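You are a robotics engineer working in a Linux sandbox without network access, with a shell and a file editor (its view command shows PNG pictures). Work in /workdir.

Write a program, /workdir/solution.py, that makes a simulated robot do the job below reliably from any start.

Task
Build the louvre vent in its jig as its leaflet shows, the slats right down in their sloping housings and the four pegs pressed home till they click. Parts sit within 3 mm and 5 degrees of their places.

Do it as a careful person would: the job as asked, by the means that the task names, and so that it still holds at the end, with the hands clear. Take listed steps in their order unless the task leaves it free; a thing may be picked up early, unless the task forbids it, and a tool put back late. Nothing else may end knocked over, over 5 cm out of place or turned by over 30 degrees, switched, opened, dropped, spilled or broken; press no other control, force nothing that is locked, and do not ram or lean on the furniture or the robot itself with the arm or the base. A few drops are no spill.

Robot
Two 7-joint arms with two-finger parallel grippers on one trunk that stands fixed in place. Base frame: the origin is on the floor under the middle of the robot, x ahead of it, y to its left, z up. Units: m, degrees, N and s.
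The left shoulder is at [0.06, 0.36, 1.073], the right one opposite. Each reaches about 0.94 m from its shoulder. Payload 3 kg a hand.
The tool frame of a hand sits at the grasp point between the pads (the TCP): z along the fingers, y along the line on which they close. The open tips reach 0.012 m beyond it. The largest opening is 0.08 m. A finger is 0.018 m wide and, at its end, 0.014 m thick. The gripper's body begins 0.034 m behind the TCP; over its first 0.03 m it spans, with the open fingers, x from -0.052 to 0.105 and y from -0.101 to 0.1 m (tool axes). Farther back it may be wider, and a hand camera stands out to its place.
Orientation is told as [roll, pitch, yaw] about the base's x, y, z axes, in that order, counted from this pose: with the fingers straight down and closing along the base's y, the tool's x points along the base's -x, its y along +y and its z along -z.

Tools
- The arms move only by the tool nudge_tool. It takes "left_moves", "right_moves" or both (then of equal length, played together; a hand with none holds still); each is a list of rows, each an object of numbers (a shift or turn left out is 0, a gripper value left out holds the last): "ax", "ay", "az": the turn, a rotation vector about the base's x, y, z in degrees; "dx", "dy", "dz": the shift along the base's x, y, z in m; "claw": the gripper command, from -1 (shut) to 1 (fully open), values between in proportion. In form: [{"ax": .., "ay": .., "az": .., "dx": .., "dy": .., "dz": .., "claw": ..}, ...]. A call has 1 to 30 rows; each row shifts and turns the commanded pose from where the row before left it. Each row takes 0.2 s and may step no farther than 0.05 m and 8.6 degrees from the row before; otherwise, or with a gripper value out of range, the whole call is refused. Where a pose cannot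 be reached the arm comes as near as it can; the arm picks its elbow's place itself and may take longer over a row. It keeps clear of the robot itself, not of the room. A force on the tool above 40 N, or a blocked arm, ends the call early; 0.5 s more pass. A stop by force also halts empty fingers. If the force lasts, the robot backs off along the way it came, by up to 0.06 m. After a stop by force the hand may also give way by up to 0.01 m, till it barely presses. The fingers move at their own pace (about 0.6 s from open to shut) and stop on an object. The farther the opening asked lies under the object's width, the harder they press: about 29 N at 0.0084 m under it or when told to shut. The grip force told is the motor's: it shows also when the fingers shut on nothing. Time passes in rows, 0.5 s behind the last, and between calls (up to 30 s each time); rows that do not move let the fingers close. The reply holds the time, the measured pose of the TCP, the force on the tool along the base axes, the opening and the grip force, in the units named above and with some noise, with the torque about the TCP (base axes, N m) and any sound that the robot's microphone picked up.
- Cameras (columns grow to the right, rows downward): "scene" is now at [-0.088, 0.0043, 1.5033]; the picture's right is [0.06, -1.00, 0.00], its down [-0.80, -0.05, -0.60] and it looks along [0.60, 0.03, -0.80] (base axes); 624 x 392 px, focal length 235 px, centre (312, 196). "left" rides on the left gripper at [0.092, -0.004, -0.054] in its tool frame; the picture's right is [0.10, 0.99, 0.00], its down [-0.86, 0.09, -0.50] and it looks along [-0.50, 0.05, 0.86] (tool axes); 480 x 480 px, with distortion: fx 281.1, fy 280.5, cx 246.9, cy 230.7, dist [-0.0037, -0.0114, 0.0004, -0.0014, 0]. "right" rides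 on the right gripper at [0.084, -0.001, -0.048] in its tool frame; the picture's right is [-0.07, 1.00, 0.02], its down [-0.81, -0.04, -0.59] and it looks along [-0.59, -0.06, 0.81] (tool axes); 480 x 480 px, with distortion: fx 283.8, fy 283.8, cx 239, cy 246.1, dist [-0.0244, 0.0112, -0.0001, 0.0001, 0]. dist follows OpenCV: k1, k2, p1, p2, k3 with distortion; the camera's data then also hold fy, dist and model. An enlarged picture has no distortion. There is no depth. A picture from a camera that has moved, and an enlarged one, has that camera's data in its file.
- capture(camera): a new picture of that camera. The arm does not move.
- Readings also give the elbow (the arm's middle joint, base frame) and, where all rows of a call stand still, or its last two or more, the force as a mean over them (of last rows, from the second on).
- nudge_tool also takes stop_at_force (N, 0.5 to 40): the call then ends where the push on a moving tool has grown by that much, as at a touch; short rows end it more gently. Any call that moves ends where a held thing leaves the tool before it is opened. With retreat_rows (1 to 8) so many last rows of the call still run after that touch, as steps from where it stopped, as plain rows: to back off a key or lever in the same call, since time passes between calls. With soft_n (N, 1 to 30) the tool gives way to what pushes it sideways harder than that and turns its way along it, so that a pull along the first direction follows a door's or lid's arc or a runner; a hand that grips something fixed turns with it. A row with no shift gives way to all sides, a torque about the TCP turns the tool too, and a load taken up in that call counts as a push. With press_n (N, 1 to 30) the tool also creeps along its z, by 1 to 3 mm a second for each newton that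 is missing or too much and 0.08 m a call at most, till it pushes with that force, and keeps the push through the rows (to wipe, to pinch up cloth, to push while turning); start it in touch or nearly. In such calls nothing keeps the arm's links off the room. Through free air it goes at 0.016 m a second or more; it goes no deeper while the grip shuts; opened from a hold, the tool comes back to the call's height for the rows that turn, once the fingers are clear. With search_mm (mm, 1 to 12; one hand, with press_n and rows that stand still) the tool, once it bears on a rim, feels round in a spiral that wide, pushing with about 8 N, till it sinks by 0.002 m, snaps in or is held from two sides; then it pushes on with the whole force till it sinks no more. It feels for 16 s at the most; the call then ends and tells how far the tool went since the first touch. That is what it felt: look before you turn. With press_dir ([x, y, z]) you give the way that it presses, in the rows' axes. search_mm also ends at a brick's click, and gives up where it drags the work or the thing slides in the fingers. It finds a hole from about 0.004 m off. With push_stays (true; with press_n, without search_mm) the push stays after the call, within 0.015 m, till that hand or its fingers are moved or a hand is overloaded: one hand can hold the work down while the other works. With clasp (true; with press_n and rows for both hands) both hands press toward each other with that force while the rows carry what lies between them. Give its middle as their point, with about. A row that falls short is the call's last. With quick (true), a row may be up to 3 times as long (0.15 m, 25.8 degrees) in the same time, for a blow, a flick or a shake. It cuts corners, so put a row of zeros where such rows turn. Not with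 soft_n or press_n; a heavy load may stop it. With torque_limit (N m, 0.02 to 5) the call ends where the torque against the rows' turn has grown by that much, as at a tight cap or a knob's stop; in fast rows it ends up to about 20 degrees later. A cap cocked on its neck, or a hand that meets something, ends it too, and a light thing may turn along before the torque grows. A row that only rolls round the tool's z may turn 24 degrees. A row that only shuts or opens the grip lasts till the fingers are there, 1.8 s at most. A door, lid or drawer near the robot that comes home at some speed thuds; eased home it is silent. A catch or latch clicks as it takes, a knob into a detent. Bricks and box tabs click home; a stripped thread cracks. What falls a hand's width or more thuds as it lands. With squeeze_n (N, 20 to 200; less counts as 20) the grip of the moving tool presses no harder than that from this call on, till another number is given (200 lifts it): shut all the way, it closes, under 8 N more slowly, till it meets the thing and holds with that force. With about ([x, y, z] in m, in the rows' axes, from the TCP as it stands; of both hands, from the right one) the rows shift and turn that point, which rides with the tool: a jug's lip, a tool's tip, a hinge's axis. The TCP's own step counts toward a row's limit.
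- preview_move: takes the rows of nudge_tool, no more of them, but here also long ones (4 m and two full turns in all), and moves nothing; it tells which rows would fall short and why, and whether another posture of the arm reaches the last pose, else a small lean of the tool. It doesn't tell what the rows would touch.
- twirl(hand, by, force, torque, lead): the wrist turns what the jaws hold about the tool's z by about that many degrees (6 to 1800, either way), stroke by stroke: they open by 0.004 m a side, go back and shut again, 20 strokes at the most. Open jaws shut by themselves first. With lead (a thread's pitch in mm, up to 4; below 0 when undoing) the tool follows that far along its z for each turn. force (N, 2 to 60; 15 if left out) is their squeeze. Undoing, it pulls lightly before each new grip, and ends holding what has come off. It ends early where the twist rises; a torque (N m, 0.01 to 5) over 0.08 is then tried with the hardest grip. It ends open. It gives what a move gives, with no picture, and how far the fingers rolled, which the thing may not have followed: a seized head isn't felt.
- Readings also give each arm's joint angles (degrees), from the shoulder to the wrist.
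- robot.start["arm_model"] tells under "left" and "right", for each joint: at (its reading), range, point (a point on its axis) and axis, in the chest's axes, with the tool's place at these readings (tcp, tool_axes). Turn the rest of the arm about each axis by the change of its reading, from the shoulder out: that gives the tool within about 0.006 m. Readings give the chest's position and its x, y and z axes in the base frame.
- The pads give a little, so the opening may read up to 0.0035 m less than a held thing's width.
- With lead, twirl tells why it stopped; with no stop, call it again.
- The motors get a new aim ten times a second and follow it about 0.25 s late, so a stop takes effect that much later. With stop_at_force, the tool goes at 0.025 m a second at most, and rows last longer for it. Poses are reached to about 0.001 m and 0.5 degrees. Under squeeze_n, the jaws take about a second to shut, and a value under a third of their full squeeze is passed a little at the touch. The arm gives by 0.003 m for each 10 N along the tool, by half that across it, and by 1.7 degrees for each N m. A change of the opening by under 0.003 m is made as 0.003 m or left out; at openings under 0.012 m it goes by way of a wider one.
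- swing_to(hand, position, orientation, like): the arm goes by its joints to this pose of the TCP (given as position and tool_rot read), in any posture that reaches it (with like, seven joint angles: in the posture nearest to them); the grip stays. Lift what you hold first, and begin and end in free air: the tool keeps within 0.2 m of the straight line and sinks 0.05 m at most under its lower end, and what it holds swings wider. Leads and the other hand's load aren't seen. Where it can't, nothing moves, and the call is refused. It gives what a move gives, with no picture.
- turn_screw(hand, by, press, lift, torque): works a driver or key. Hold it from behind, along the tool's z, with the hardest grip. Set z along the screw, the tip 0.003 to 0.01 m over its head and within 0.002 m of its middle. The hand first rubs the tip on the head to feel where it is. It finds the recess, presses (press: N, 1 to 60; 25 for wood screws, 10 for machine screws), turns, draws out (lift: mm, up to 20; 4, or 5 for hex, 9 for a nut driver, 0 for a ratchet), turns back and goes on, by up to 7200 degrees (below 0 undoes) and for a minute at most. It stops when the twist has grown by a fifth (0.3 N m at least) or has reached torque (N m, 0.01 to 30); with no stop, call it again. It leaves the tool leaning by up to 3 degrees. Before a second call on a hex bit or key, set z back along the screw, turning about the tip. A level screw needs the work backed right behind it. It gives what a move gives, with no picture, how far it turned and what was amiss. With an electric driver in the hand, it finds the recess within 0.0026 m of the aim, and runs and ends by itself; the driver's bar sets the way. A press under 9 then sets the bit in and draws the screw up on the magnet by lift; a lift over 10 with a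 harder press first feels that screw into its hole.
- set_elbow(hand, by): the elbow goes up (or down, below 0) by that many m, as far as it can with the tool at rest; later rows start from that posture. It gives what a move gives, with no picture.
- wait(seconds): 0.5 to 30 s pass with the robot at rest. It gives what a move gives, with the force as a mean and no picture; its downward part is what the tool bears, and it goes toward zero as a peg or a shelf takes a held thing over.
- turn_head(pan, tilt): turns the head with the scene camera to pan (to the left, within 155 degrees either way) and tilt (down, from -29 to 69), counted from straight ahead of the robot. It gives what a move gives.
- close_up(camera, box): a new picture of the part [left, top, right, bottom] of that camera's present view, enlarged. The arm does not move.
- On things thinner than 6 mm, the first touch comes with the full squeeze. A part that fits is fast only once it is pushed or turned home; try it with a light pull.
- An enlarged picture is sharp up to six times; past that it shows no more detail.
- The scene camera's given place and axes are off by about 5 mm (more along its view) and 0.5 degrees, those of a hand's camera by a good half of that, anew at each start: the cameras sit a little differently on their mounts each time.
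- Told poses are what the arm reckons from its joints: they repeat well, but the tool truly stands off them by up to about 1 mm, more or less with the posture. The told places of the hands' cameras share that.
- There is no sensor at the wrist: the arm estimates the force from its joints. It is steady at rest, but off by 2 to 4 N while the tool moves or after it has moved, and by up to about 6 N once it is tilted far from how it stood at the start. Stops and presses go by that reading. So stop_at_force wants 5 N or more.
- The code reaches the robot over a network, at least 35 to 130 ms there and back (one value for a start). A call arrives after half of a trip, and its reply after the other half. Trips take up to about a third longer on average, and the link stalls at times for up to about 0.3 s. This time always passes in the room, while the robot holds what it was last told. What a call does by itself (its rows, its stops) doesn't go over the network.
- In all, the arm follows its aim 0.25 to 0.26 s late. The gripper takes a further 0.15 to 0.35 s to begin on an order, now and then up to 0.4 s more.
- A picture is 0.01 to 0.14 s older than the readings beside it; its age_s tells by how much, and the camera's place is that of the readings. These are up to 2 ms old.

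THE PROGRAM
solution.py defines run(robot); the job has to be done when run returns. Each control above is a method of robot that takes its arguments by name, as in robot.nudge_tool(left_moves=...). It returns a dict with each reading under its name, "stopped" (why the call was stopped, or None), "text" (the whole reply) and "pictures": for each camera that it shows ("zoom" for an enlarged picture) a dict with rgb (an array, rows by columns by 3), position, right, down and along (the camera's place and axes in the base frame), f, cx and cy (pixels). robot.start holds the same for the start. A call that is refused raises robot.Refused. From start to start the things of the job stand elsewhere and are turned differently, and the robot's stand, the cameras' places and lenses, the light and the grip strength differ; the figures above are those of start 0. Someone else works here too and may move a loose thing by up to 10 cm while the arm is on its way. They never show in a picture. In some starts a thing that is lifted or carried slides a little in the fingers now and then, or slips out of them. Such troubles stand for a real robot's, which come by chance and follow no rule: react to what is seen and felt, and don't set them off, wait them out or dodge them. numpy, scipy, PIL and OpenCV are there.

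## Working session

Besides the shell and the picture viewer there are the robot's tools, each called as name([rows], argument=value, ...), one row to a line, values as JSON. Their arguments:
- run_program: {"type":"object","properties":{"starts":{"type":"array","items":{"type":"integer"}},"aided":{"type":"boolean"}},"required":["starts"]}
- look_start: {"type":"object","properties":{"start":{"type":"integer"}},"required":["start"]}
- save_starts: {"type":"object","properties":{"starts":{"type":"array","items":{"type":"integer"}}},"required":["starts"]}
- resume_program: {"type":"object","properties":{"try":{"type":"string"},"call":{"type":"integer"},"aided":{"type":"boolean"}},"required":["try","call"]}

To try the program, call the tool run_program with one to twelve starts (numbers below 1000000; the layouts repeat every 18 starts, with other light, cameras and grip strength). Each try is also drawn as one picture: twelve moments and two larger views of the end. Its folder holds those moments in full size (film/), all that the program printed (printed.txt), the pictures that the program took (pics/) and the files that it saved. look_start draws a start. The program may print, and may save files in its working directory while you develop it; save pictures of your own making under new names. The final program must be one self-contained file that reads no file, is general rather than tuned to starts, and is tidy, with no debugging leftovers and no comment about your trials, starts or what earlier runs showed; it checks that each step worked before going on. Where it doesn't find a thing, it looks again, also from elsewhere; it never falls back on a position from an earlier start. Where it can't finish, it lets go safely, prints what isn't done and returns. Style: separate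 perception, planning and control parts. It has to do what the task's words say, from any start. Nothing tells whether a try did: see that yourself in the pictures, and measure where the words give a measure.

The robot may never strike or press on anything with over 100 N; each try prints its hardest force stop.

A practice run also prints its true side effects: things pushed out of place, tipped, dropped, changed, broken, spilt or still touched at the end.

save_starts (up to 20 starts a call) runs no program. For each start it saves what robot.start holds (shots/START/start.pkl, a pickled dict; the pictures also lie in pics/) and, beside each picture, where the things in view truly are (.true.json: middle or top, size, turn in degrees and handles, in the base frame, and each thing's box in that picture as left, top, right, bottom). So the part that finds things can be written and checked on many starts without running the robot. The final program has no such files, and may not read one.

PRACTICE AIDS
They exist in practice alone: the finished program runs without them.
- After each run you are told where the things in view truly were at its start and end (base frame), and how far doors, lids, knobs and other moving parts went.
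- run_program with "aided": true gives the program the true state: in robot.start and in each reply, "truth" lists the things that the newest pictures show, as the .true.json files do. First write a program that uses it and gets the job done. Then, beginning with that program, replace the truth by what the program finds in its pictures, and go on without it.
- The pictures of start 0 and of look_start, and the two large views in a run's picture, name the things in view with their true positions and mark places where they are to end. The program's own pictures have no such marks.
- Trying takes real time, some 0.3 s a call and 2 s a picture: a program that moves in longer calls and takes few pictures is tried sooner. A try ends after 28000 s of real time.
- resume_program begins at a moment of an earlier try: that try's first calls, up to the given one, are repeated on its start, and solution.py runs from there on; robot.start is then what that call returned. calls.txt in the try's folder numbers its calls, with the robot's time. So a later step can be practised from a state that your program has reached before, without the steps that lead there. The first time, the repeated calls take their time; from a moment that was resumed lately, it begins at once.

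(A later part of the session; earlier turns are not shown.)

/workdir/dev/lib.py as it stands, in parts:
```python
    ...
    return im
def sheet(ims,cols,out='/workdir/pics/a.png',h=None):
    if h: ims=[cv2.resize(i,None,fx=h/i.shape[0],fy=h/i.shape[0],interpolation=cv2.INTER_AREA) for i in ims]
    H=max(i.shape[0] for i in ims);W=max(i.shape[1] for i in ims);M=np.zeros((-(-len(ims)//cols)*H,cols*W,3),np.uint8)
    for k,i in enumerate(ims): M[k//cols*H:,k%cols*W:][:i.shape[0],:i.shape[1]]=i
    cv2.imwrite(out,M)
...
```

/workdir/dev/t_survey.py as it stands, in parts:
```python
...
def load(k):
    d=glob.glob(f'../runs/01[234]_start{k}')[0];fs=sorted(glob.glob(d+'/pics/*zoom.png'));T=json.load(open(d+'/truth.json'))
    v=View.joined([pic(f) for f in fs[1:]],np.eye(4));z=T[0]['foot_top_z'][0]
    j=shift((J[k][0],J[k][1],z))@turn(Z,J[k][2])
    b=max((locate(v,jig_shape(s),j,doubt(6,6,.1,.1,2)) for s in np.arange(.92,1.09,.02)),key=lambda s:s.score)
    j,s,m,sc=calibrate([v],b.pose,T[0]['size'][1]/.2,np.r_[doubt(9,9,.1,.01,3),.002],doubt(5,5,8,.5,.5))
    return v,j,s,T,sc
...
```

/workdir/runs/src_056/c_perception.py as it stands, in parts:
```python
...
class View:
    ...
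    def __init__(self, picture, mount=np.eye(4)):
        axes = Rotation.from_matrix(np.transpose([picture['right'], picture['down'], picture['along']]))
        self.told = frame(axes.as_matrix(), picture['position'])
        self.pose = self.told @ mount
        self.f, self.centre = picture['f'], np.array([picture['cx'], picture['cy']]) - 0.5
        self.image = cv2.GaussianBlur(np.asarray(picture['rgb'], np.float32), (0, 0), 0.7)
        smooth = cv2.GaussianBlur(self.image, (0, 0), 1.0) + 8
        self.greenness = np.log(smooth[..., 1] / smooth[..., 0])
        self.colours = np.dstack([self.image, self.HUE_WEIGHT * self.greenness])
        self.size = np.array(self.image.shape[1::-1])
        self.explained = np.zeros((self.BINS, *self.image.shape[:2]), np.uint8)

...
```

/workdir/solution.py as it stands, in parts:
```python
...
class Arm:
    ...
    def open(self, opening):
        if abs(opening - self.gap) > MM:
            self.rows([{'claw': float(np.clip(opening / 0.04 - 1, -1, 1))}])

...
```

run_program(starts=[200,201,202,203,204,205,206,207,208,209,210,211])

```text
start 200: the program ran to its end; ended at 971 s after 587 calls; force stops 0; side effects: none; picture: runs/057_start200/film.png
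truly, at the start (base frame, m): left stile middle [0.438, 0.181, 0.739], turned -175.0 degrees; lapped rail middle [0.398, 0.015, 0.739], turned -176.0 degrees; right stile middle [0.602, 0.052, 0.739], turned -86.0 degrees; lapped rail middle [0.354, 0.155, 0.739], turned -87.0 degrees; cedar slat middle [0.789, 0.176, 0.738], turned 3.0 degrees; cedar slat middle [0.776, 0.249, 0.743], turned 8.0 degrees; cedar slat middle [0.77, 0.293, 0.743], turned 8.0 degrees; cedar slat middle [0.764, 0.338, 0.743], turned 8.0 degrees; oak peg middle [0.738, 0.019, 0.725], turned -128.0 degrees; oak peg middle [0.749, 0.102, 0.725], turned -123.0 degrees; oak peg middle [0.901, 0.199, 0.725], turned -125.0 degrees; oak peg middle [0.836, 0.084, 0.725], turned -137.0 degrees; louvre vent leaflet middle [0.535, 0.43, 0.854], turned 8.0 degrees; manifold leaflet middle [0.505, 0.651, 0.854], turned -172.0 degrees
truly, at the end (base frame, m): left stile middle [0.493, 0.204, 0.752], turned 8.0 degrees; lapped rail middle [0.551, 0.305, 0.752], turned -172.0 degrees; right stile middle [0.635, 0.223, 0.752], turned 8.0 degrees; lapped rail middle [0.576, 0.122, 0.752], turned 8.0 degrees; cedar slat middle [0.566, 0.196, 0.755], turned 8.0 degrees; cedar slat middle [0.557, 0.264, 0.755], turned 8.0 degrees; cedar slat middle [0.561, 0.23, 0.755], turned 8.0 degrees; cedar slat middle [0.571, 0.162, 0.755], turned 8.0 degrees; oak peg middle [0.622, 0.314, 0.761], turned -7.0 degrees; oak peg middle [0.647, 0.131, 0.761], turned 50.0 degrees; oak peg middle [0.505, 0.112, 0.761], turned -40.0 degrees
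The louvre vent is built.

start 201: the program ran to its end; ended at 1057 s after 689 calls; force stops 0; side effects: none; picture: runs/057_start201/film.png
truly, at the start (base frame, m): left stile middle [0.485, 0.095, 0.733], turned -71.0 degrees; lapped rail middle [0.45, 0.202, 0.733], turned -102.0 degrees; right stile middle [0.311, 0.325, 0.733], turned 10.0 degrees; lapped rail middle [0.65, 0.153, 0.734], turned -122.0 degrees; cedar slat middle [0.812, 0.318, 0.737], turned 11.0 degrees; cedar slat middle [0.803, 0.377, 0.737], turned 13.0 degrees; cedar slat middle [0.795, 0.403, 0.737], turned 11.0 degrees; cedar slat middle [0.79, 0.427, 0.737], turned 12.0 degrees; oak peg middle [0.776, 0.194, 0.719], turned -71.0 degrees; oak peg middle [0.723, 0.285, 0.719], turned 5.0 degrees; oak peg middle [0.881, 0.185, 0.719], turned -99.0 degrees; oak peg middle [0.887, 0.306, 0.719], turned 153.0 degrees; louvre vent leaflet middle [0.551, 0.525, 0.836], turned 11.0 degrees; manifold leaflet middle [0.512, 0.739, 0.836], turned -168.0 degrees
truly, at the end (base frame, m): left stile middle [0.526, 0.297, 0.745], turned 11.0 degrees; lapped rail middle [0.612, 0.223, 0.745], turned -169.0 degrees; right stile middle [0.662, 0.324, 0.745], turned 11.0 degrees; lapped rail middle [0.577, 0.398, 0.745], turned -169.0 degrees; cedar slat middle [0.585, 0.359, 0.748], turned 11.0 degrees; cedar slat middle [0.591, 0.327, 0.748], turned 11.0 degrees; cedar slat middle [0.598, 0.294, 0.748], turned 11.0 degrees; cedar slat middle [0.604, 0.262, 0.748], turned 11.0 degrees; oak peg middle [0.645, 0.412, 0.754], turned -29.0 degrees; oak peg middle [0.508, 0.385, 0.754], turned -104.0 degrees; oak peg middle [0.68, 0.237, 0.754], turned -74.0 degrees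; oak peg middle [0.544, 0.21, 0.754], turned -180.0 degrees
The louvre vent is built.

start 202: the program ran to its end; ended at 1117 s after 716 calls; force stops 2, the hardest at 42 N; side effects: none; picture: runs/057_start202/film.png
truly, at the start (base frame, m): left stile middle [0.378, 0.127, 0.738], turned -9.0 degrees; lapped rail middle [0.448, -0.069, 0.738], turned 174.0 degrees; right stile middle [0.279, 0.167, 0.738], turned -166.0 degrees; lapped rail middle [0.446, 0.05, 0.738], turned 90.0 degrees; cedar slat middle [0.784, 0.06, 0.737], turned -1.0 degrees; cedar slat middle [0.782, 0.122, 0.742], turned -2.0 degrees; cedar slat middle [0.783, 0.164, 0.742], turned -2.0 degrees; cedar slat middle [0.781, 0.191, 0.742], turned -1.0 degrees; oak peg middle [0.615, -0.068, 0.724], turned -38.0 degrees; oak peg middle [0.721, 0.01, 0.745], turned 127.0 degrees; oak peg middle [0.696, -0.081, 0.724], turned -56.0 degrees; oak peg middle [0.816, -0.024, 0.724], turned -141.0 degrees; louvre vent leaflet middle [0.572, 0.338, 0.853], turned -2.0 degrees; manifold leaflet middle [0.579, 0.56, 0.853], turned 178.0 degrees
truly, at the end (base frame, m): left stile middle [0.499, 0.121, 0.75], turned -2.0 degrees; lapped rail middle [0.57, 0.206, 0.75], turned 178.0 degrees; right stile middle [0.634, 0.117, 0.75], turned -2.0 degrees; lapped rail middle [0.564, 0.032, 0.75], turned -2.0 degrees; cedar slat middle [0.568, 0.135, 0.753], turned -2.0 degrees; cedar slat middle [0.569, 0.167, 0.753], turned -2.0 degrees; cedar slat middle [0.566, 0.102, 0.753], turned -2.0 degrees; cedar slat middle [0.566, 0.07, 0.753], turned -2.0 degrees; oak peg middle [0.497, 0.034, 0.759], turned -176.0 degrees; oak peg middle [0.502, 0.208, 0.759], turned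 -162.0 degrees; oak peg middle [0.632, 0.03, 0.759], turned 22.0 degrees
Setback: the right stile does not go in.
Setback: the hand did not come away from the back left peg.
The louvre vent is built.

start 203: the program ran to its end; ended at 1185 s after 697 calls; force stops 1, the hardest at 40 N; side effects: none; picture: runs/057_start203/film.png
truly, at the start (base frame, m): left stile middle [0.393, 0.102, 0.746], turned 9.0 degrees; lapped rail middle [0.504, -0.048, 0.746], turned 21.0 degrees; right stile middle [0.323, 0.043, 0.746], turned -165.0 degrees; lapped rail middle [0.669, -0.044, 0.747], turned -52.0 degrees; cedar slat middle [0.778, 0.117, 0.75], turned 7.0 degrees; cedar slat middle [0.773, 0.16, 0.75], turned 7.0 degrees; cedar slat middle [0.767, 0.204, 0.75], turned 7.0 degrees; cedar slat middle [0.761, 0.247, 0.75], turned 7.0 degrees; oak peg middle [0.756, -0.029, 0.732], turned 160.0 degrees; oak peg middle [0.835, -0.009, 0.732], turned 166.0 degrees; oak peg middle [0.849, 0.029, 0.732], turned 4.0 degrees; oak peg middle [0.882, 0.139, 0.732], turned -98.0 degrees; louvre vent leaflet middle [0.542, 0.343, 0.861], turned 8.0 degrees; manifold leaflet middle [0.503, 0.562, 0.861], turned -173.0 degrees
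truly, at the end (base frame, m): left stile middle [0.491, 0.116, 0.759], turned 7.0 degrees; lapped rail middle [0.572, 0.036, 0.759], turned 7.0 degrees; right stile middle [0.63, 0.134, 0.759], turned 7.0 degrees; lapped rail middle [0.549, 0.214, 0.759], turned 7.0 degrees; cedar slat middle [0.553, 0.174, 0.761], turned 7.0 degrees; cedar slat middle [0.562, 0.108, 0.761], turned -173.0 degrees; cedar slat middle [0.558, 0.141, 0.761], turned 7.0 degrees; cedar slat middle [0.567, 0.075, 0.761], turned 7.0 degrees; oak peg middle [0.618, 0.223, 0.768], turned -71.0 degrees; oak peg middle [0.48, 0.205, 0.768], turned 175.0 degrees; oak peg middle [0.503, 0.027, 0.768], turned 116.0 degrees; oak peg middle [0.641, 0.045, 0.768], turned -67.0 degrees; louvre vent leaflet middle [0.542, 0.343, 0.861], turned 8.0 degrees
Setback: the fingers met something on their way to the left stile.
Setback: the rail did not come up freely.
The louvre vent is built.

start 204: the program ran to its end; ended at 979 s after 622 calls; force stops 0; side effects: none; picture: runs/057_start204/film.png
truly, at the start (base frame, m): left stile middle [0.413, 0.106, 0.736], turned -26.0 degrees; lapped rail middle [0.4, -0.08, 0.736], turned 11.0 degrees; right stile middle [0.308, 0.181, 0.736], turned 0.0 degrees; lapped rail middle [0.622, -0.091, 0.736], turned 4.0 degrees; cedar slat middle [0.793, 0.052, 0.739], turned -4.0 degrees; cedar slat middle [0.801, 0.112, 0.739], turned -6.0 degrees; cedar slat middle [0.799, 0.139, 0.739], turned -4.0 degrees; cedar slat middle [0.801, 0.183, 0.739], turned -4.0 degrees; oak peg middle [0.741, 0.021, 0.721], turned 163.0 degrees; oak peg middle [0.786, -0.064, 0.721], turned 79.0 degrees; oak peg middle [0.819, -0.107, 0.721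], turned 32.0 degrees; oak peg middle [0.856, -0.056, 0.721], turned -148.0 degrees; louvre vent leaflet middle [0.595, 0.32, 0.849], turned -4.0 degrees; manifold leaflet middle [0.609, 0.542, 0.849], turned 176.0 degrees
truly, at the end (base frame, m): left stile middle [0.511, 0.107, 0.748], turned -4.0 degrees; lapped rail middle [0.575, 0.012, 0.748], turned -4.0 degrees; right stile middle [0.651, 0.098, 0.748], turned -4.0 degrees; lapped rail middle [0.587, 0.193, 0.748], turned -4.0 degrees; cedar slat middle [0.584, 0.152, 0.751], turned -4.0 degrees; cedar slat middle [0.582, 0.119, 0.751], turned -4.0 degrees; cedar slat middle [0.58, 0.085, 0.751], turned -4.0 degrees; cedar slat middle [0.578, 0.052, 0.751], turned 176.0 degrees; oak peg middle [0.645, 0.008, 0.757], turned -77.0 degrees; oak peg middle [0.657, 0.188, 0.757], turned -63.0 degrees; oak peg middle [0.504, 0.016, 0.757], turned -38.0 degrees
The louvre vent is built.

start 205: the program ran to its end; ended at 1393 s after 863 calls; force stops 0; side effects: none; picture: runs/057_start205/film.png
truly, at the start (base frame, m): left stile middle [0.453, 0.109, 0.735], turned 168.0 degrees; lapped rail middle [0.363, -0.067, 0.735], turned -32.0 degrees; right stile middle [0.341, 0.161, 0.735], turned 177.0 degrees; lapped rail middle [0.662, -0.083, 0.735], turned 178.0 degrees; cedar slat middle [0.816, 0.061, 0.739], turned -2.0 degrees; cedar slat middle [0.818, 0.123, 0.739], turned -4.0 degrees; cedar slat middle [0.819, 0.149, 0.739], turned -2.0 degrees; cedar slat middle [0.821, 0.193, 0.739], turned -2.0 degrees; oak peg middle [0.682, -0.037, 0.721], turned -107.0 degrees; oak peg middle [0.742, -0.032, 0.721], turned 89.0 degrees; oak peg middle [0.812, -0.075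, 0.721], turned -91.0 degrees; louvre vent leaflet middle [0.61, 0.323, 0.85], turned -2.0 degrees; manifold leaflet middle [0.618, 0.546, 0.85], turned 178.0 degrees
truly, at the end (base frame, m): left stile middle [0.532, 0.107, 0.748], turned -2.0 degrees; lapped rail middle [0.601, 0.014, 0.747], turned 178.0 degrees; right stile middle [0.674, 0.103, 0.747], turned -2.0 degrees; lapped rail middle [0.606, 0.196, 0.747], turned 178.0 degrees; cedar slat middle [0.604, 0.155, 0.75], turned 178.0 degrees; cedar slat middle [0.603, 0.122, 0.75], turned -2.0 degrees; cedar slat middle [0.602, 0.088, 0.75], turned -2.0 degrees; cedar slat middle [0.601, 0.054, 0.75], turned -2.0 degrees; oak peg middle [0.671, 0.011, 0.757], turned -49.0 degrees; oak peg middle [0.535, 0.199, 0.757], turned -121.0 degrees; oak peg middle [0.677, 0.194, 0.757], turned -81.0 degrees; oak peg middle [0.53, 0.016, 0.757], turned -43.0 degrees
Setback: the slat 4 does not go in.
Setback: the rail did not come up freely.
Setback: the fingers met something on their way to the rail.
Setback: the left arm was stopped on its way: stopped (left hand): the held thing left the tool; the commanded pose is now the measured one.
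The louvre vent is built.

start 206: the program ran to its end; ended at 1020 s after 666 calls; force stops 0; side effects: none; picture: runs/057_start206/film.png
truly, at the start (base frame, m): left stile middle [0.521, -0.013, 0.741], turned -47.0 degrees; lapped rail middle [0.476, -0.107, 0.741], turned 44.0 degrees; right stile middle [0.535, 0.135, 0.741], turned 146.0 degrees; lapped rail middle [0.588, -0.214, 0.741], turned -46.0 degrees; cedar slat middle [0.779, -0.284, 0.744], turned -48.0 degrees; cedar slat middle [0.812, -0.248, 0.744], turned -57.0 degrees; cedar slat middle [0.84, -0.229, 0.744], turned -48.0 degrees; cedar slat middle [0.87, -0.202, 0.744], turned -48.0 degrees; oak peg middle [0.614, -0.377, 0.727], turned -111.0 degrees; oak peg middle [0.868, -0.402, 0.727], turned -100.0 degrees; oak peg middle [0.714, -0.462, 0.727], turned -177.0 degrees; oak peg middle [0.76, -0.417, 0.727], turned -117.0 degrees; louvre vent leaflet middle [0.838, 0.027, 0.854], turned -48.0 degrees; manifold leaflet middle [0.986, 0.193, 0.854], turned 132.0 degrees; brass bathroom bolt middle [0.797, -0.45, 0.744], turned -48.0 degrees
truly, at the end (base frame, m): left stile middle [0.614, -0.055, 0.752], turned -48.0 degrees; lapped rail middle [0.596, -0.16, 0.752], turned -48.0 degrees; right stile middle [0.702, -0.152, 0.752], turned -48.0 degrees; lapped rail middle [0.721, -0.047, 0.752], turned -48.0 degrees; cedar slat middle [0.693, -0.072, 0.755], turned -48.0 degrees; cedar slat middle [0.669, -0.093, 0.755], turned -48.0 degrees; cedar slat middle [0.646, -0.114, 0.755], turned 132.0 degrees; cedar slat middle [0.623, -0.135, 0.755], turned 132.0 degrees; oak peg middle [0.765, -0.095, 0.761], turned -96.0 degrees; oak peg middle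 [0.551, -0.112, 0.761], turned 94.0 degrees; oak peg middle [0.64, -0.209, 0.761], turned -71.0 degrees; oak peg middle [0.677, 0.002, 0.761], turned 152.0 degrees
Setback: the slat did not come to rest on the stiles.
The louvre vent is built.

start 207: the program ran to its end; ended at 912 s after 588 calls; force stops 0; side effects: none; picture: runs/057_start207/film.png
truly, at the start (base frame, m): left stile middle [0.427, 0.223, 0.74], turned 11.0 degrees; lapped rail middle [0.389, 0.083, 0.74], turned -17.0 degrees; right stile middle [0.272, 0.269, 0.74], turned -161.0 degrees; lapped rail middle [0.584, 0.073, 0.74], turned -18.0 degrees; cedar slat middle [0.773, 0.228, 0.744], turned 2.0 degrees; cedar slat middle [0.772, 0.274, 0.744], turned 2.0 degrees; cedar slat middle [0.77, 0.32, 0.744], turned 2.0 degrees; cedar slat middle [0.769, 0.366, 0.744], turned 2.0 degrees; oak peg middle [0.687, 0.118, 0.725], turned -143.0 degrees; oak peg middle [0.733, 0.063, 0.725], turned -84.0 degrees; oak peg middle [0.835, 0.094, 0.725], turned -73.0 degrees; oak peg middle [0.808, 0.192, 0.725], turned -70.0 degrees; louvre vent leaflet middle [0.55, 0.479, 0.851], turned 2.0 degrees; manifold leaflet middle [0.552, 0.706, 0.851], turned 179.0 degrees
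truly, at the end (base frame, m): left stile middle [0.484, 0.259, 0.753], turned 2.0 degrees; lapped rail middle [0.554, 0.355, 0.753], turned 2.0 degrees; right stile middle [0.631, 0.263, 0.753], turned 2.0 degrees; lapped rail middle [0.56, 0.166, 0.753], turned 2.0 degrees; cedar slat middle [0.556, 0.313, 0.756], turned 2.0 degrees; cedar slat middle [0.557, 0.278, 0.756], turned 2.0 degrees; cedar slat middle [0.558, 0.243, 0.756], turned 2.0 degrees; cedar slat middle [0.559, 0.208, 0.756], turned 2.0 degrees; oak peg middle [0.481, 0.353, 0.762], turned -46.0 degrees; oak peg middle [0.628, 0.358, 0.762], turned -69.0 degrees; oak peg middle [0.487, 0.164, 0.762], turned -48.0 degrees; oak peg middle [0.634, 0.168, 0.762], turned 20.0 degrees
The louvre vent is built.

start 208: the program ran to its end; ended at 960 s after 641 calls; force stops 1, the hardest at 40 N; side effects: none; picture: runs/057_start208/film.png
truly, at the start (base frame, m): left stile middle [0.461, 0.021, 0.746], turned -44.0 degrees; lapped rail middle [0.42, -0.187, 0.746], turned 176.0 degrees; right stile middle [0.367, 0.013, 0.746], turned 146.0 degrees; lapped rail middle [0.688, -0.153, 0.746], turned -128.0 degrees; cedar slat middle [0.749, -0.25, 0.75], turned -37.0 degrees; cedar slat middle [0.772, -0.215, 0.75], turned -36.0 degrees; cedar slat middle [0.8, -0.182, 0.75], turned -37.0 degrees; cedar slat middle [0.825, -0.149, 0.75], turned -37.0 degrees; oak peg middle [0.55, -0.272, 0.732], turned 97.0 degrees; oak peg middle [0.6, -0.334, 0.732], turned -142.0 degrees; oak peg middle [0.693, -0.405, 0.732], turned -167.0 degrees; oak peg middle [0.766, -0.302, 0.732], turned -150.0 degrees; louvre vent leaflet middle [0.727, 0.081, 0.85], turned -37.0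 degrees
truly, at the end (base frame, m): left stile middle [0.542, -0.055, 0.758], turned -37.0 degrees; lapped rail middle [0.649, -0.025, 0.758], turned 143.0 degrees; right stile middle [0.651, -0.135, 0.758], turned -37.0 degrees; lapped rail middle [0.544, -0.165, 0.758], turned -36.0 degrees; cedar slat middle [0.606, -0.082, 0.761], turned -36.0 degrees; cedar slat middle [0.625, -0.056, 0.761], turned -36.0 degrees; cedar slat middle [0.587, -0.108, 0.761], turned 144.0 degrees; cedar slat middle [0.567, -0.134, 0.761], turned 144.0 degrees; oak peg middle [0.703, -0.065, 0.767], turned -55.0 degrees; oak peg middle [0.599, -0.205, 0.767], turned -49.0 degrees; oak peg middle [0.595, 0.015, 0.767], turned -176.0 degrees; oak peg middle [0.49, -0.124, 0.767], turned 133.0 degrees
Setback: the slat did not come to rest on the stiles.
Setback: the right arm was stopped on its way: stopped (right hand): the held thing left the tool; the commanded pose is now the measured one.
The louvre vent is built.

start 209: the program ran to its end; ended at 1172 s after 691 calls; force stops 0; side effects: none; picture: runs/057_start209/film.png
truly, at the start (base frame, m): left stile middle [0.426, 0.06, 0.73], turned 37.0 degrees; lapped rail middle [0.431, -0.082, 0.73], turned -6.0 degrees; right stile middle [0.324, 0.007, 0.73], turned 2.0 degrees; lapped rail middle [0.61, -0.052, 0.73], turned 16.0 degrees; cedar slat middle [0.808, 0.06, 0.733], turned -2.0 degrees; cedar slat middle [0.81, 0.101, 0.733], turned -2.0 degrees; cedar slat middle [0.811, 0.141, 0.733], turned -2.0 degrees; cedar slat middle [0.813, 0.182, 0.733], turned -2.0 degrees; oak peg middle [0.733, -0.07, 0.717], turned -162.0 degrees; oak peg middle [0.788, -0.081, 0.717], turned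 -178.0 degrees; oak peg middle [0.862, -0.107, 0.717], turned -102.0 degrees; oak peg middle [0.86, 0.031, 0.717], turned 89.0 degrees; louvre vent leaflet middle [0.565, 0.324, 0.838], turned -3.0 degrees; manifold leaflet middle [0.608, 0.542, 0.838], turned 175.0 degrees; brass bathroom bolt middle [0.94, -0.043, 0.734], turned -2.0 degrees
truly, at the end (base frame, m): left stile middle [0.529, 0.101, 0.742], turned -2.0 degrees; lapped rail middle [0.591, 0.015, 0.741], turned -2.0 degrees; right stile middle [0.659, 0.097, 0.742], turned -2.0 degrees; lapped rail middle [0.597, 0.183, 0.741], turned -2.0 degrees; cedar slat middle [0.593, 0.052, 0.744], turned 178.0 degrees; cedar slat middle [0.594, 0.083, 0.744], turned -2.0 degrees; cedar slat middle [0.595, 0.114, 0.744], turned -2.0 degrees; cedar slat middle [0.596, 0.146, 0.744], turned -2.0 degrees; oak peg middle [0.662, 0.181, 0.75], turned -82.0 degrees; oak peg middle [0.532, 0.185, 0.75], turned -141.0 degrees; oak peg middle [0.657, 0.013, 0.75], turned -74.0 degrees; oak peg middle [0.526, 0.017, 0.75], turned 16.0 degrees
Setback: the right stile did not come up freely.
Setback: the right stile has left the fingers.
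Setback: the rail did not come up freely.
Setback: the rail is not where it was seen.
Setback: the peg did not come up freely.
The louvre vent is built.

start 210: the program ran to its end; ended at 931 s after 612 calls; force stops 0; side effects: none; picture: runs/057_start210/film.png
truly, at the start (base frame, m): left stile middle [0.494, 0.265, 0.739], turned -176.0 degrees; lapped rail middle [0.363, 0.169, 0.739], turned -79.0 degrees; right stile middle [0.417, 0.238, 0.739], turned 16.0 degrees; lapped rail middle [0.6, 0.1, 0.739], turned 22.0 degrees; cedar slat middle [0.825, 0.225, 0.738], turned 0.0 degrees; cedar slat middle [0.821, 0.291, 0.743], turned 4.0 degrees; cedar slat middle [0.825, 0.336, 0.743], turned 3.0 degrees; cedar slat middle [0.823, 0.38, 0.743], turned 3.0 degrees; oak peg middle [0.882, 0.087, 0.724], turned -34.0 degrees; oak peg middle [0.736, 0.098, 0.724], turned 150.0 degrees; oak peg middle [0.862, 0.15, 0.724], turned -81.0 degrees; oak peg middle [0.896, 0.183, 0.746], turned 3.0 degrees; louvre vent leaflet middle [0.613, 0.493, 0.854], turned 4.0 degrees; manifold leaflet middle [0.589, 0.713, 0.854], turned -177.0 degrees
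truly, at the end (base frame, m): left stile middle [0.542, 0.268, 0.752], turned 3.0 degrees; lapped rail middle [0.62, 0.18, 0.752], turned 3.0 degrees; right stile middle [0.685, 0.276, 0.752], turned 4.0 degrees; lapped rail middle [0.608, 0.364, 0.752], turned 3.0 degrees; cedar slat middle [0.615, 0.255, 0.754], turned 3.0 degrees; cedar slat middle [0.61, 0.323, 0.754], turned 3.0 degrees; cedar slat middle [0.612, 0.289, 0.754], turned 3.0 degrees; cedar slat middle [0.617, 0.221, 0.755], turned 3.0 degrees; oak peg middle [0.548, 0.176, 0.761], turned -34.0 degrees; oak peg middle [0.536, 0.36, 0.762], turned -105.0 degrees; oak peg middle [0.679, 0.368, 0.761], turned 152.0 degrees
The louvre vent is built.

start 211: the program ran to its end; ended at 978 s after 647 calls; force stops 0; side effects: none; picture: runs/057_start211/film.png
truly, at the start (base frame, m): left stile middle [0.394, 0.278, 0.736], turned -11.0 degrees; lapped rail middle [0.462, 0.01, 0.736], turned -29.0 degrees; right stile middle [0.46, 0.165, 0.736], turned -32.0 degrees; lapped rail middle [0.644, -0.031, 0.736], turned -9.0 degrees; cedar slat middle [0.827, 0.1, 0.74], turned -7.0 degrees; cedar slat middle [0.827, 0.131, 0.74], turned -7.0 degrees; cedar slat middle [0.837, 0.191, 0.74], turned -7.0 degrees; cedar slat middle [0.846, 0.218, 0.74], turned -6.0 degrees; oak peg middle [0.645, 0.006, 0.721], turned -11.0 degrees; oak peg middle [0.703, 0.01, 0.721], turned -96.0 degrees; oak peg middle [0.847, -0.033, 0.721], turned 14.0 degrees; oak peg middle [0.8, -0.001, 0.721], turned 14.0 degrees; louvre vent leaflet middle [0.643, 0.381, 0.841], turned -7.0 degrees; brass bathroom bolt middle [0.95, -0.005, 0.737], turned -7.0 degrees
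truly, at the end (base frame, m): left stile middle [0.545, 0.172, 0.749], turned -7.0 degrees; lapped rail middle [0.629, 0.257, 0.749], turned -7.0 degrees; right stile middle [0.69, 0.155, 0.749], turned -7.0 degrees; lapped rail middle [0.607, 0.071, 0.749], turned 173.0 degrees; cedar slat middle [0.619, 0.181, 0.752], turned -7.0 degrees; cedar slat middle [0.623, 0.216, 0.752], turned -7.0 degrees; cedar slat middle [0.616, 0.146, 0.752], turned -7.0 degrees; cedar slat middle [0.613, 0.111, 0.752], turned -7.0 degrees; oak peg middle [0.679, 0.062, 0.758], turned 34.0 degrees; oak peg middle [0.556, 0.266, 0.758], turned -152.0 degrees; oak peg middle [0.701, 0.249, 0.758], turned -99.0 degrees; oak peg middle [0.534, 0.079, 0.758], turned -14.0 degrees
Setback: the slat can't be made out in the fingers.
The louvre vent is built.
```

```bash
cd /workdir && cp solution.py runs/solution_057.py && cp -r dev/src runs/src_057 && ls runs/057_start200 runs/057_start200/film && ls runs/057_start200/pics | tail -5 && for s in 200 201 202 203 204 205 206 207 208 209 210 211; do echo -n "$s: "; grep -ci "snap\|click" runs/057_start$s/calls.txt; done; tail -5 runs/057_start200/calls.txt; python3 -c "
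from PIL import Image; import glob
for f in sorted(glob.glob('runs/057_start200/film/*'))+['runs/057_start200/film.png']: print(f, Image.open(f).size)"
```

```text
runs/057_start200:
calls.txt
film
film.png
pics
printed.txt
solution.py

runs/057_start200/film:
00_0s.png
01_39s.png
02_87s.png
03_127s.png
04_178s.png
05_247s.png
06_308s.png
07_428s.png
08_591s.png
09_745s.png
10_875s.png
11_971s.png
624_zoom.png
631_zoom.json
631_zoom.png
640_zoom.json
640_zoom.png
200: 0
201: 0
202: 0
203: 0
204: 0
205: 0
206: 0
207: 0
208: 0
209: 0
210: 0
211: 0
583 965.1 s nudge_tool
584 966.6 s nudge_tool
585 967.8 s wait
586 967.9 s close_up
587 970.9 s swing_to
runs/057_start200/film/00_0s.png (640, 400)
runs/057_start200/film/01_39s.png (640, 400)
runs/057_start200/film/02_87s.png (640, 400)
runs/057_start200/film/03_127s.png (640, 400)
runs/057_start200/film/04_178s.png (640, 400)
runs/057_start200/film/05_247s.png (640, 400)
runs/057_start200/film/06_308s.png (640, 400)
runs/057_start200/film/07_428s.png (640, 400)
runs/057_start200/film/08_591s.png (640, 400)
runs/057_start200/film/09_745s.png (640, 400)
runs/057_start200/film/10_875s.png (640, 400)
runs/057_start200/film/11_971s.png (640, 400)
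runs/057_start200/film.png (1280, 1000)
```

View /workdir/runs/057_start200/film.png

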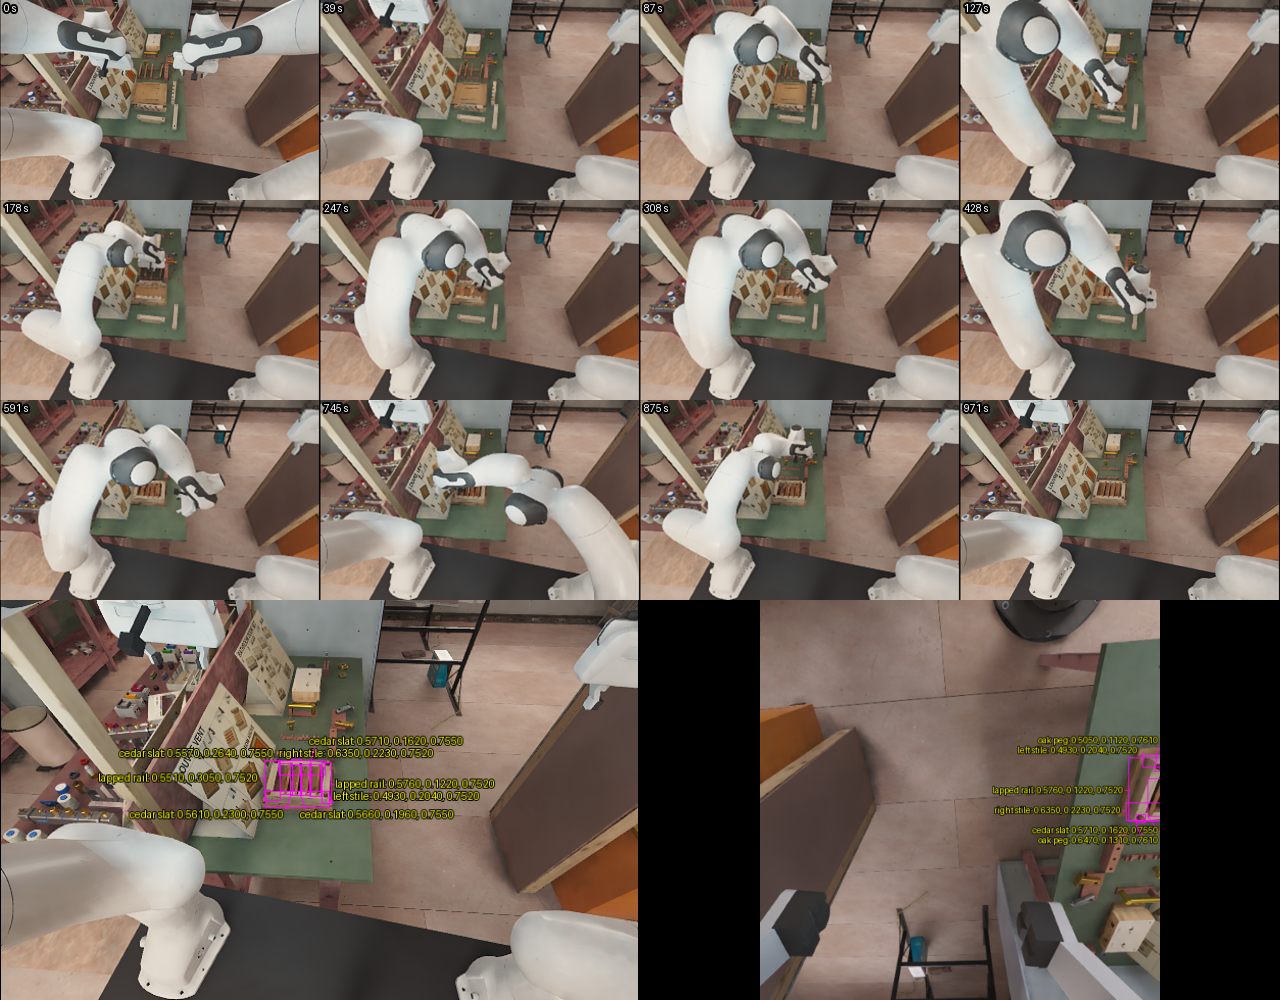

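```bash
cd /workdir && cat runs/057_start200/pics/640_zoom.json | head -c 700; echo; cat > dev/pegcheck.py <<'E'
"""pegcheck run start x,y,z ... : newest hand pictures that show the given point, cropped round it"""
import sys, json, glob, numpy as np, cv2
rows=[]
for arg in sys.argv[1:]:
    run, p = arg.split(':'); p=np.array(eval(p), float)
    tiles=[]
    for f in sorted(glob.glob(f'/workdir/runs/{run}/pics/*.json'), key=lambda f:-int(f.split('/')[-1].split('_')[0])):
        if 'true' in f: continue
        c=json.load(open(f)); d=p-np.array(c['position']); z=d@c['along']
        if z<.03 or z>.3: continue
        u=c['cx']+c['f']*(d@c['right'])/z; v=c['cy']+c['f']*(d@c['down'])/z
        im=cv2.imread(f[:-5]+'.png'); h,w=im.shape[:2]
        if not (20<u<w-20 and 20<v<h-20): continue
        r=c['f']*.03/z; s=130/r
        t=cv2.warpAffine(im, np.array([[-s,0,130+s*u],[0,-s,130+s*v]]), (260,260), flags=cv2.INTER_CUBIC)
        cv2.putText(t, run.split('start')[1]+' #'+f.split('/')[-1].split('_')[0], (3,14),0,.5,(0,255,255),1)
        tiles.append(t)
        if len(tiles)==5: break
    rows.append(np.hstack(tiles+[np.zeros((260,260,3),np.uint8)]*(5-len(tiles))))
cv2.imwrite('/workdir/pics/a.png', np.vstack(rows))
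E
python3 dev/pegcheck.py 057_start200:0.480,0.295,0.772 057_start202:0.637,0.204,0.770 057_start204:0.516,0.196,0.768 057_start210:0.691,0.184,0.772
```

```text
{"position": [0.4172, 0.1423, 0.8822], "right": [0.3656, 0.9283, 0.0684], "down": [0.718, -0.3279, 0.614], "along": [0.5924, -0.1753, -0.7864], "f": 316.1, "cx": 253.0, "cy": 223.7, "age_s": 0.035}
```

View /workdir/pics/a.png

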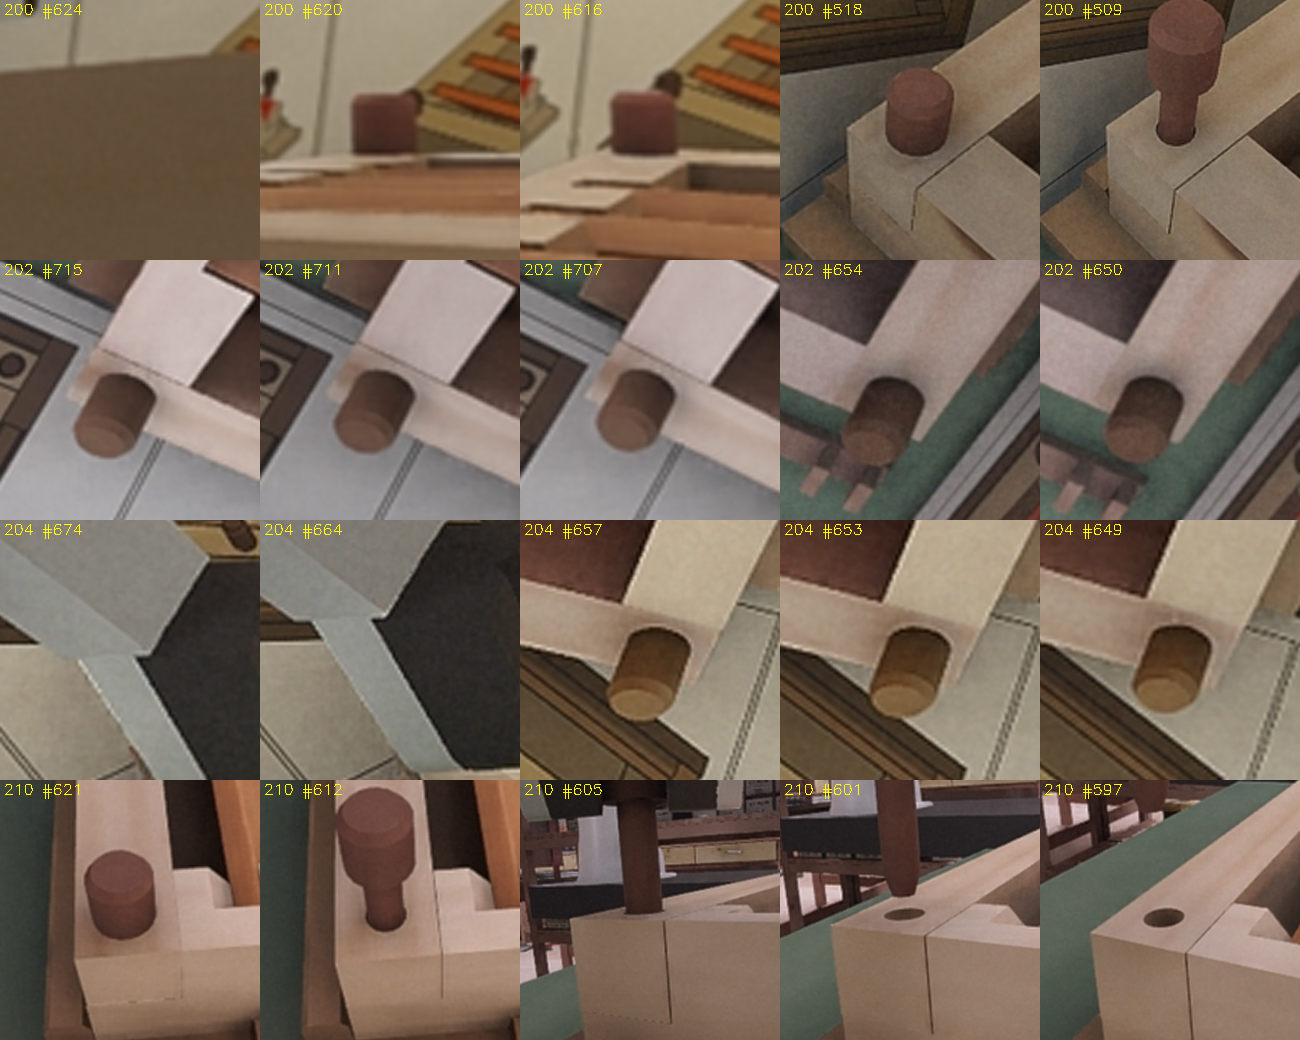

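```bash
cd /workdir && awk 'length>120 {print FILENAME": "FNR": "length}' dev/src/*.py | wc -l; awk 'length>125 {print FILENAME": "FNR": "$0}' dev/src/*.py; cat dev/src/f_control.py; grep -n -i "start\b\|trial\|\btry\b\|earlier\|layout\|\brun\b\|debug\|TODO" solution.py | head -30
```

```text
24
dev/src/e_planning.py: 215:         side = np.r_[-25 + 1j, -24 + 2.7j, np.arange(-22, 11, 2) + 4j, np.arange(11, 24, 2) + 7j, 25 + np.arange(1, 6, 2) * 1j]
dev/src/e_planning.py: 226:         return field[tuple(np.clip(np.rint(v / MM).astype(int) + self.RANGE, 0, 2 * self.RANGE) for v in (spots.real, spots.imag))]
dev/src/e_planning.py: 239:                 gaps = np.abs(self.off_foot(points - foot[:, None])) - self.rounding if by_foot else self.at(self.room, points) + MM
dev/src/e_planning.py: 260:         spot, way = np.nonzero((close & (np.abs(spots - 0.012) > 0.007))[:, None] & ((headings * toward[:, None].conj()).real > 0))
dev/src/e_planning.py: 282:         return [(level @ shift(-X * half[2] / 2) @ turn(Y, -90 - lean) @ shift(half * (1, 0, -1)) @ turn(Z, degrees), lean / 18)
# ======================================================================================================
# Control
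# ======================================================================================================

class Setback(Exception):
    """Something went otherwise than planned. The greater its weight, the less a new try promises."""

    def __init__(self, message, weight=1):
        super().__init__(message)
        self.weight = weight


class Rig:
    """The link to the robot, its newest readings and its head camera."""

    def __init__(self, robot):
        self.robot, self.readings = robot, dict(robot.start)
        self.arms = [Arm(self, side) for side in ('left', 'right')]
        self.head_mount, self.clicks = np.eye(4), 0

    def call(self, control, **arguments):
        try:
            reply = getattr(self.robot, control)(**arguments)
        except self.robot.Refused as refusal:
            raise Setback(f'{control} was refused: {refusal}') from refusal
        self.readings.update(reply)
        self.clicks += any(sound in reply['text'] for sound in ('click', 'snap'))
        return reply

    def enlarged(self, camera, corner, size):
        box = [int(v) for v in (*corner, *np.add(np.asarray(corner, int), size))]
        return self.call('close_up', camera=camera, box=box)['pictures']['zoom']

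    def look(self, points, sharpness):
        """A view of the points from the head, joined from tiles of about this focal length."""
        whole = View(self.robot.start['pictures']['scene'], self.head_mount)
        pixels = np.clip(whole.project(np.reshape(points, (-1, 3))), 0, whole.size)
        tile = (whole.size * min(1.0, whole.f / sharpness)).astype(int)
        counts = np.ceil(np.ptp(pixels, axis=0) / (tile - 2)).astype(int)
        first = (pixels.min(0) + pixels.max(0) - counts * (tile - 2)) / 2
        corners = [np.clip(first + index * (tile - 2), 0, whole.size - tile) for index in np.ndindex(*counts)]
        return View.joined([self.enlarged('scene', corner, tile) for corner in corners], self.head_mount)


class Arm:
    """One arm with its gripper and its camera."""

    ROW = 0.2

    def __init__(self, rig, side):
        self.rig, self.side = rig, side
        start = rig.readings
        chest = frame(np.transpose(start['chest axes']), start['chest position'])
        self.kinematics = Kinematics(start['arm_model'][side], chest)
        self.lens = View(start['pictures'][side])
        self.bracket, self.mount = inverse(self.pose) @ self.lens.told, np.eye(4)
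        self.parking, self.at_work, self.way_out = self.joints, False, Z
        self.handicap = 0.0     # grows where this arm gets stuck, so that the other one is tried
        self.misses = []        # tool poses that haven't got it a part, and aren't worth a second try

    def reading(self, name):
        return np.array(self.rig.readings[f'{self.side}_{name}'], float)

    @property
    def pose(self):
        axes = Rotation.from_euler('xyz', self.reading('tool_rot'), degrees=True).as_matrix()
        return frame(axes * (-1, 1, -1), self.reading('position'))

    @property
    def camera(self):
        """The camera's pose in the tool frame."""
        return self.bracket @ self.mount

    @property
    def joints(self):
        return self.reading('joint angles')

    @property
    def gap(self):
        return float(self.reading('finger_gap'))

    @property
    def force(self):
        return self.reading('wrist_force')

    def hand(self, opening=None):
        return hand_boxes(self.gap if opening is None else opening, self.camera)

    def fingers(self):
        """The boxes of the hand that stand in its camera's view."""
        return self.hand()[5:-1].grown(MM).moved(self.pose)

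    def can_guide(self, shape, grip):
        """Whether the grip will do for seating the part. Of a slat, the camera has to see the nearer end."""
        if shape.name != 'slat' or not grip.firm:
            return grip.firm
        self.lens.pose = grip.pose @ self.camera
        end = shape.half * (np.sign(grip.pose[0, 0]), 0, 1)
        return abs(grip.pose[0, 3]) < 0.55 * shape.half[0] and self.lens.contains(self.lens.project(end), 22)

    def rows(self, rows, **options):
        return self.rig.call('nudge_tool', **{f'{self.side}_moves': rows}, **options)

    def move(self, *goals, speed=0.06, guard=None):
        """Goes straight from pose to pose. Returns False if a touch of `guard` newtons or anything else stopped it."""
        rows = []
        for start, end in zip((self.pose, *goals), goals):
            count = int(max(distance(start, end) / (speed * self.ROW), angle(start, end) / 4)) + 1
            step = np.r_[end[:3, 3] - start[:3, 3], np.degrees(rotation_between(start, end))] / count
            rows += [dict(zip(('dx', 'dy', 'dz', 'ax', 'ay', 'az'), step.tolist()))] * count
        options = {'stop_at_force': guard} if guard else {}
        return not any(self.rows(rows[i:i + 30], **options)['stopped'] for i in range(0, len(rows), 30))

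    def move_by(self, vector, **options):
        return self.move(shift(vector) @ self.pose, **options)

    def swing(self, start, end):
        """Goes by the joints from one posture to another; a stretch that is refused is split, at last done in rows."""
        poses = self.kinematics.forward(np.linspace(start, end, 4))[0]
        turned = Rotation.from_matrix(poses[-1, :3, :3] * (-1, 1, -1)).as_euler('xyz', degrees=True)
        try:
            arrived = not self.rig.call('swing_to', hand=self.side, position=poses[-1, :3, 3].tolist(),
                                        orientation=turned.tolist(), like=end.tolist())['stopped']
        except Setback:
            if np.abs(end - start).max() > 25:
                self.swing(start, (start + end) / 2)
                return self.swing((start + end) / 2, end)
            arrived = self.move(*poses[1:])
        if not arrived:
            raise Setback(f"the {self.side} arm was stopped on its way: {self.rig.readings['stopped']}")

    def open(self, opening):
        if abs(opening - self.gap) > MM:
            self.rows([{'claw': float(np.clip(opening / 0.04 - 1, -1, 1))}])

    def shut(self):
        self.rows([{'claw': -1.0}, {}])

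    def holds(self, grip):
        return grip.width - 4.5 * MM < self.gap < grip.approach.width + 2.5 * MM if grip.firm else self.gap > 3 * MM

    def press(self, direction, force, seconds):
        self.rows([{}] * round(seconds / self.ROW), press_n=force, press_dir=direction.tolist())

    def look(self, points=None):
        """A view from the hand, once it has come to rest, enlarged to the points if any are given."""
        self.rig.call('wait', seconds=0.6)
        corner, size = np.zeros(2), self.lens.size.min()
        if points is not None:
            self.lens.pose = self.pose @ self.camera
            pixels = np.clip(self.lens.project(np.reshape(points, (-1, 3))), 0, size)
            side = int(np.clip(np.ptp(pixels, axis=0).max(), size / 3, size))
            corner, size = np.clip((pixels.min(0) + pixels.max(0) - side) / 2, 0, size - side), side
        return View(self.rig.enlarged(self.side, corner, size), self.mount)


155:        start = (points[None] - self.poses[:, None, :3, 3]) @ self.poses[:, :3, :3]
157:        low, high = (-self.halves[:, None] - start) / ray, (self.halves[:, None] - start) / ray
221:    def line(self, start, end, normals, kind=RIDGE, least=1):
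222:        span = np.subtract(end, start)
224:        self.add(start + np.outer((np.arange(count) + 0.7) / (count + 0.4), span), span, normals, kind)
241:                start = corner + end * half_length
242:                self.line(start, start + sides[i], (normals[i], end), RIDGE, least)
465:        for start, end in self.project(segments):
466:            running = np.arctan2(*(end - start)[::-1]) / np.pi * self.BINS
468:                cv2.line(self.explained[layer], *(np.rint(point).astype(int).tolist() for point in (start, end)), 1, 4)
997:            for height, run in itertools.groupby(zip(levels, row), key=lambda cell: cell[0]):
998:                run = [cell for _, cell in run]
1000:                    spans.append((run[0] - (X + Y) * step / 2, run[-1] + (X + Y) * step / 2 + Z * height))
1370:        """Strokes that help whether the peg slides or rolls, best first: (gain, start, shift)."""
1386:            start, stroke = starts[i], feet[gains[:, i].argmax(), i] - starts[i]
1388:                yield (gains[:, i].max(), apply(self.ground, (start.real, start.imag, 1.5 * MM)),
1404:        for gain, start, stroke in self.strokes():
1405:            poses = shift(start) @ stances
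1790:            from_ends = np.maximum(0, np.abs(joints[:, None] - (start, goal)).max(2, keepdims=True) - 15)
1795:        start = arm.joints
1796:        ends, at_ends = room(np.array([start, goal]))
1797:        at_ends -= np.array((2, 2, 10)) * MM        # only near a cramped start or goal may the way be as cramped
1798:        if free(start, goal):
1800:        halfway = (start + goal) / 2
1804:            first, last = (self.backed_off(arm, joints, away) for joints in (start, goal))
1807:                path = [start, *stops, goal]
1810:        return random_path(start, goal, arm.kinematics.limits + (8, -8), free, 600 if over_bench else 3000)
1813:def random_path(start, goal, limits, free, attempts):
1814:    """Grows trees of free swings from both ends till they meet. Returns the postures after the start, or None."""
1815:    trees, chance = ([[start]], [[goal]]), np.random.default_rng(0)
```

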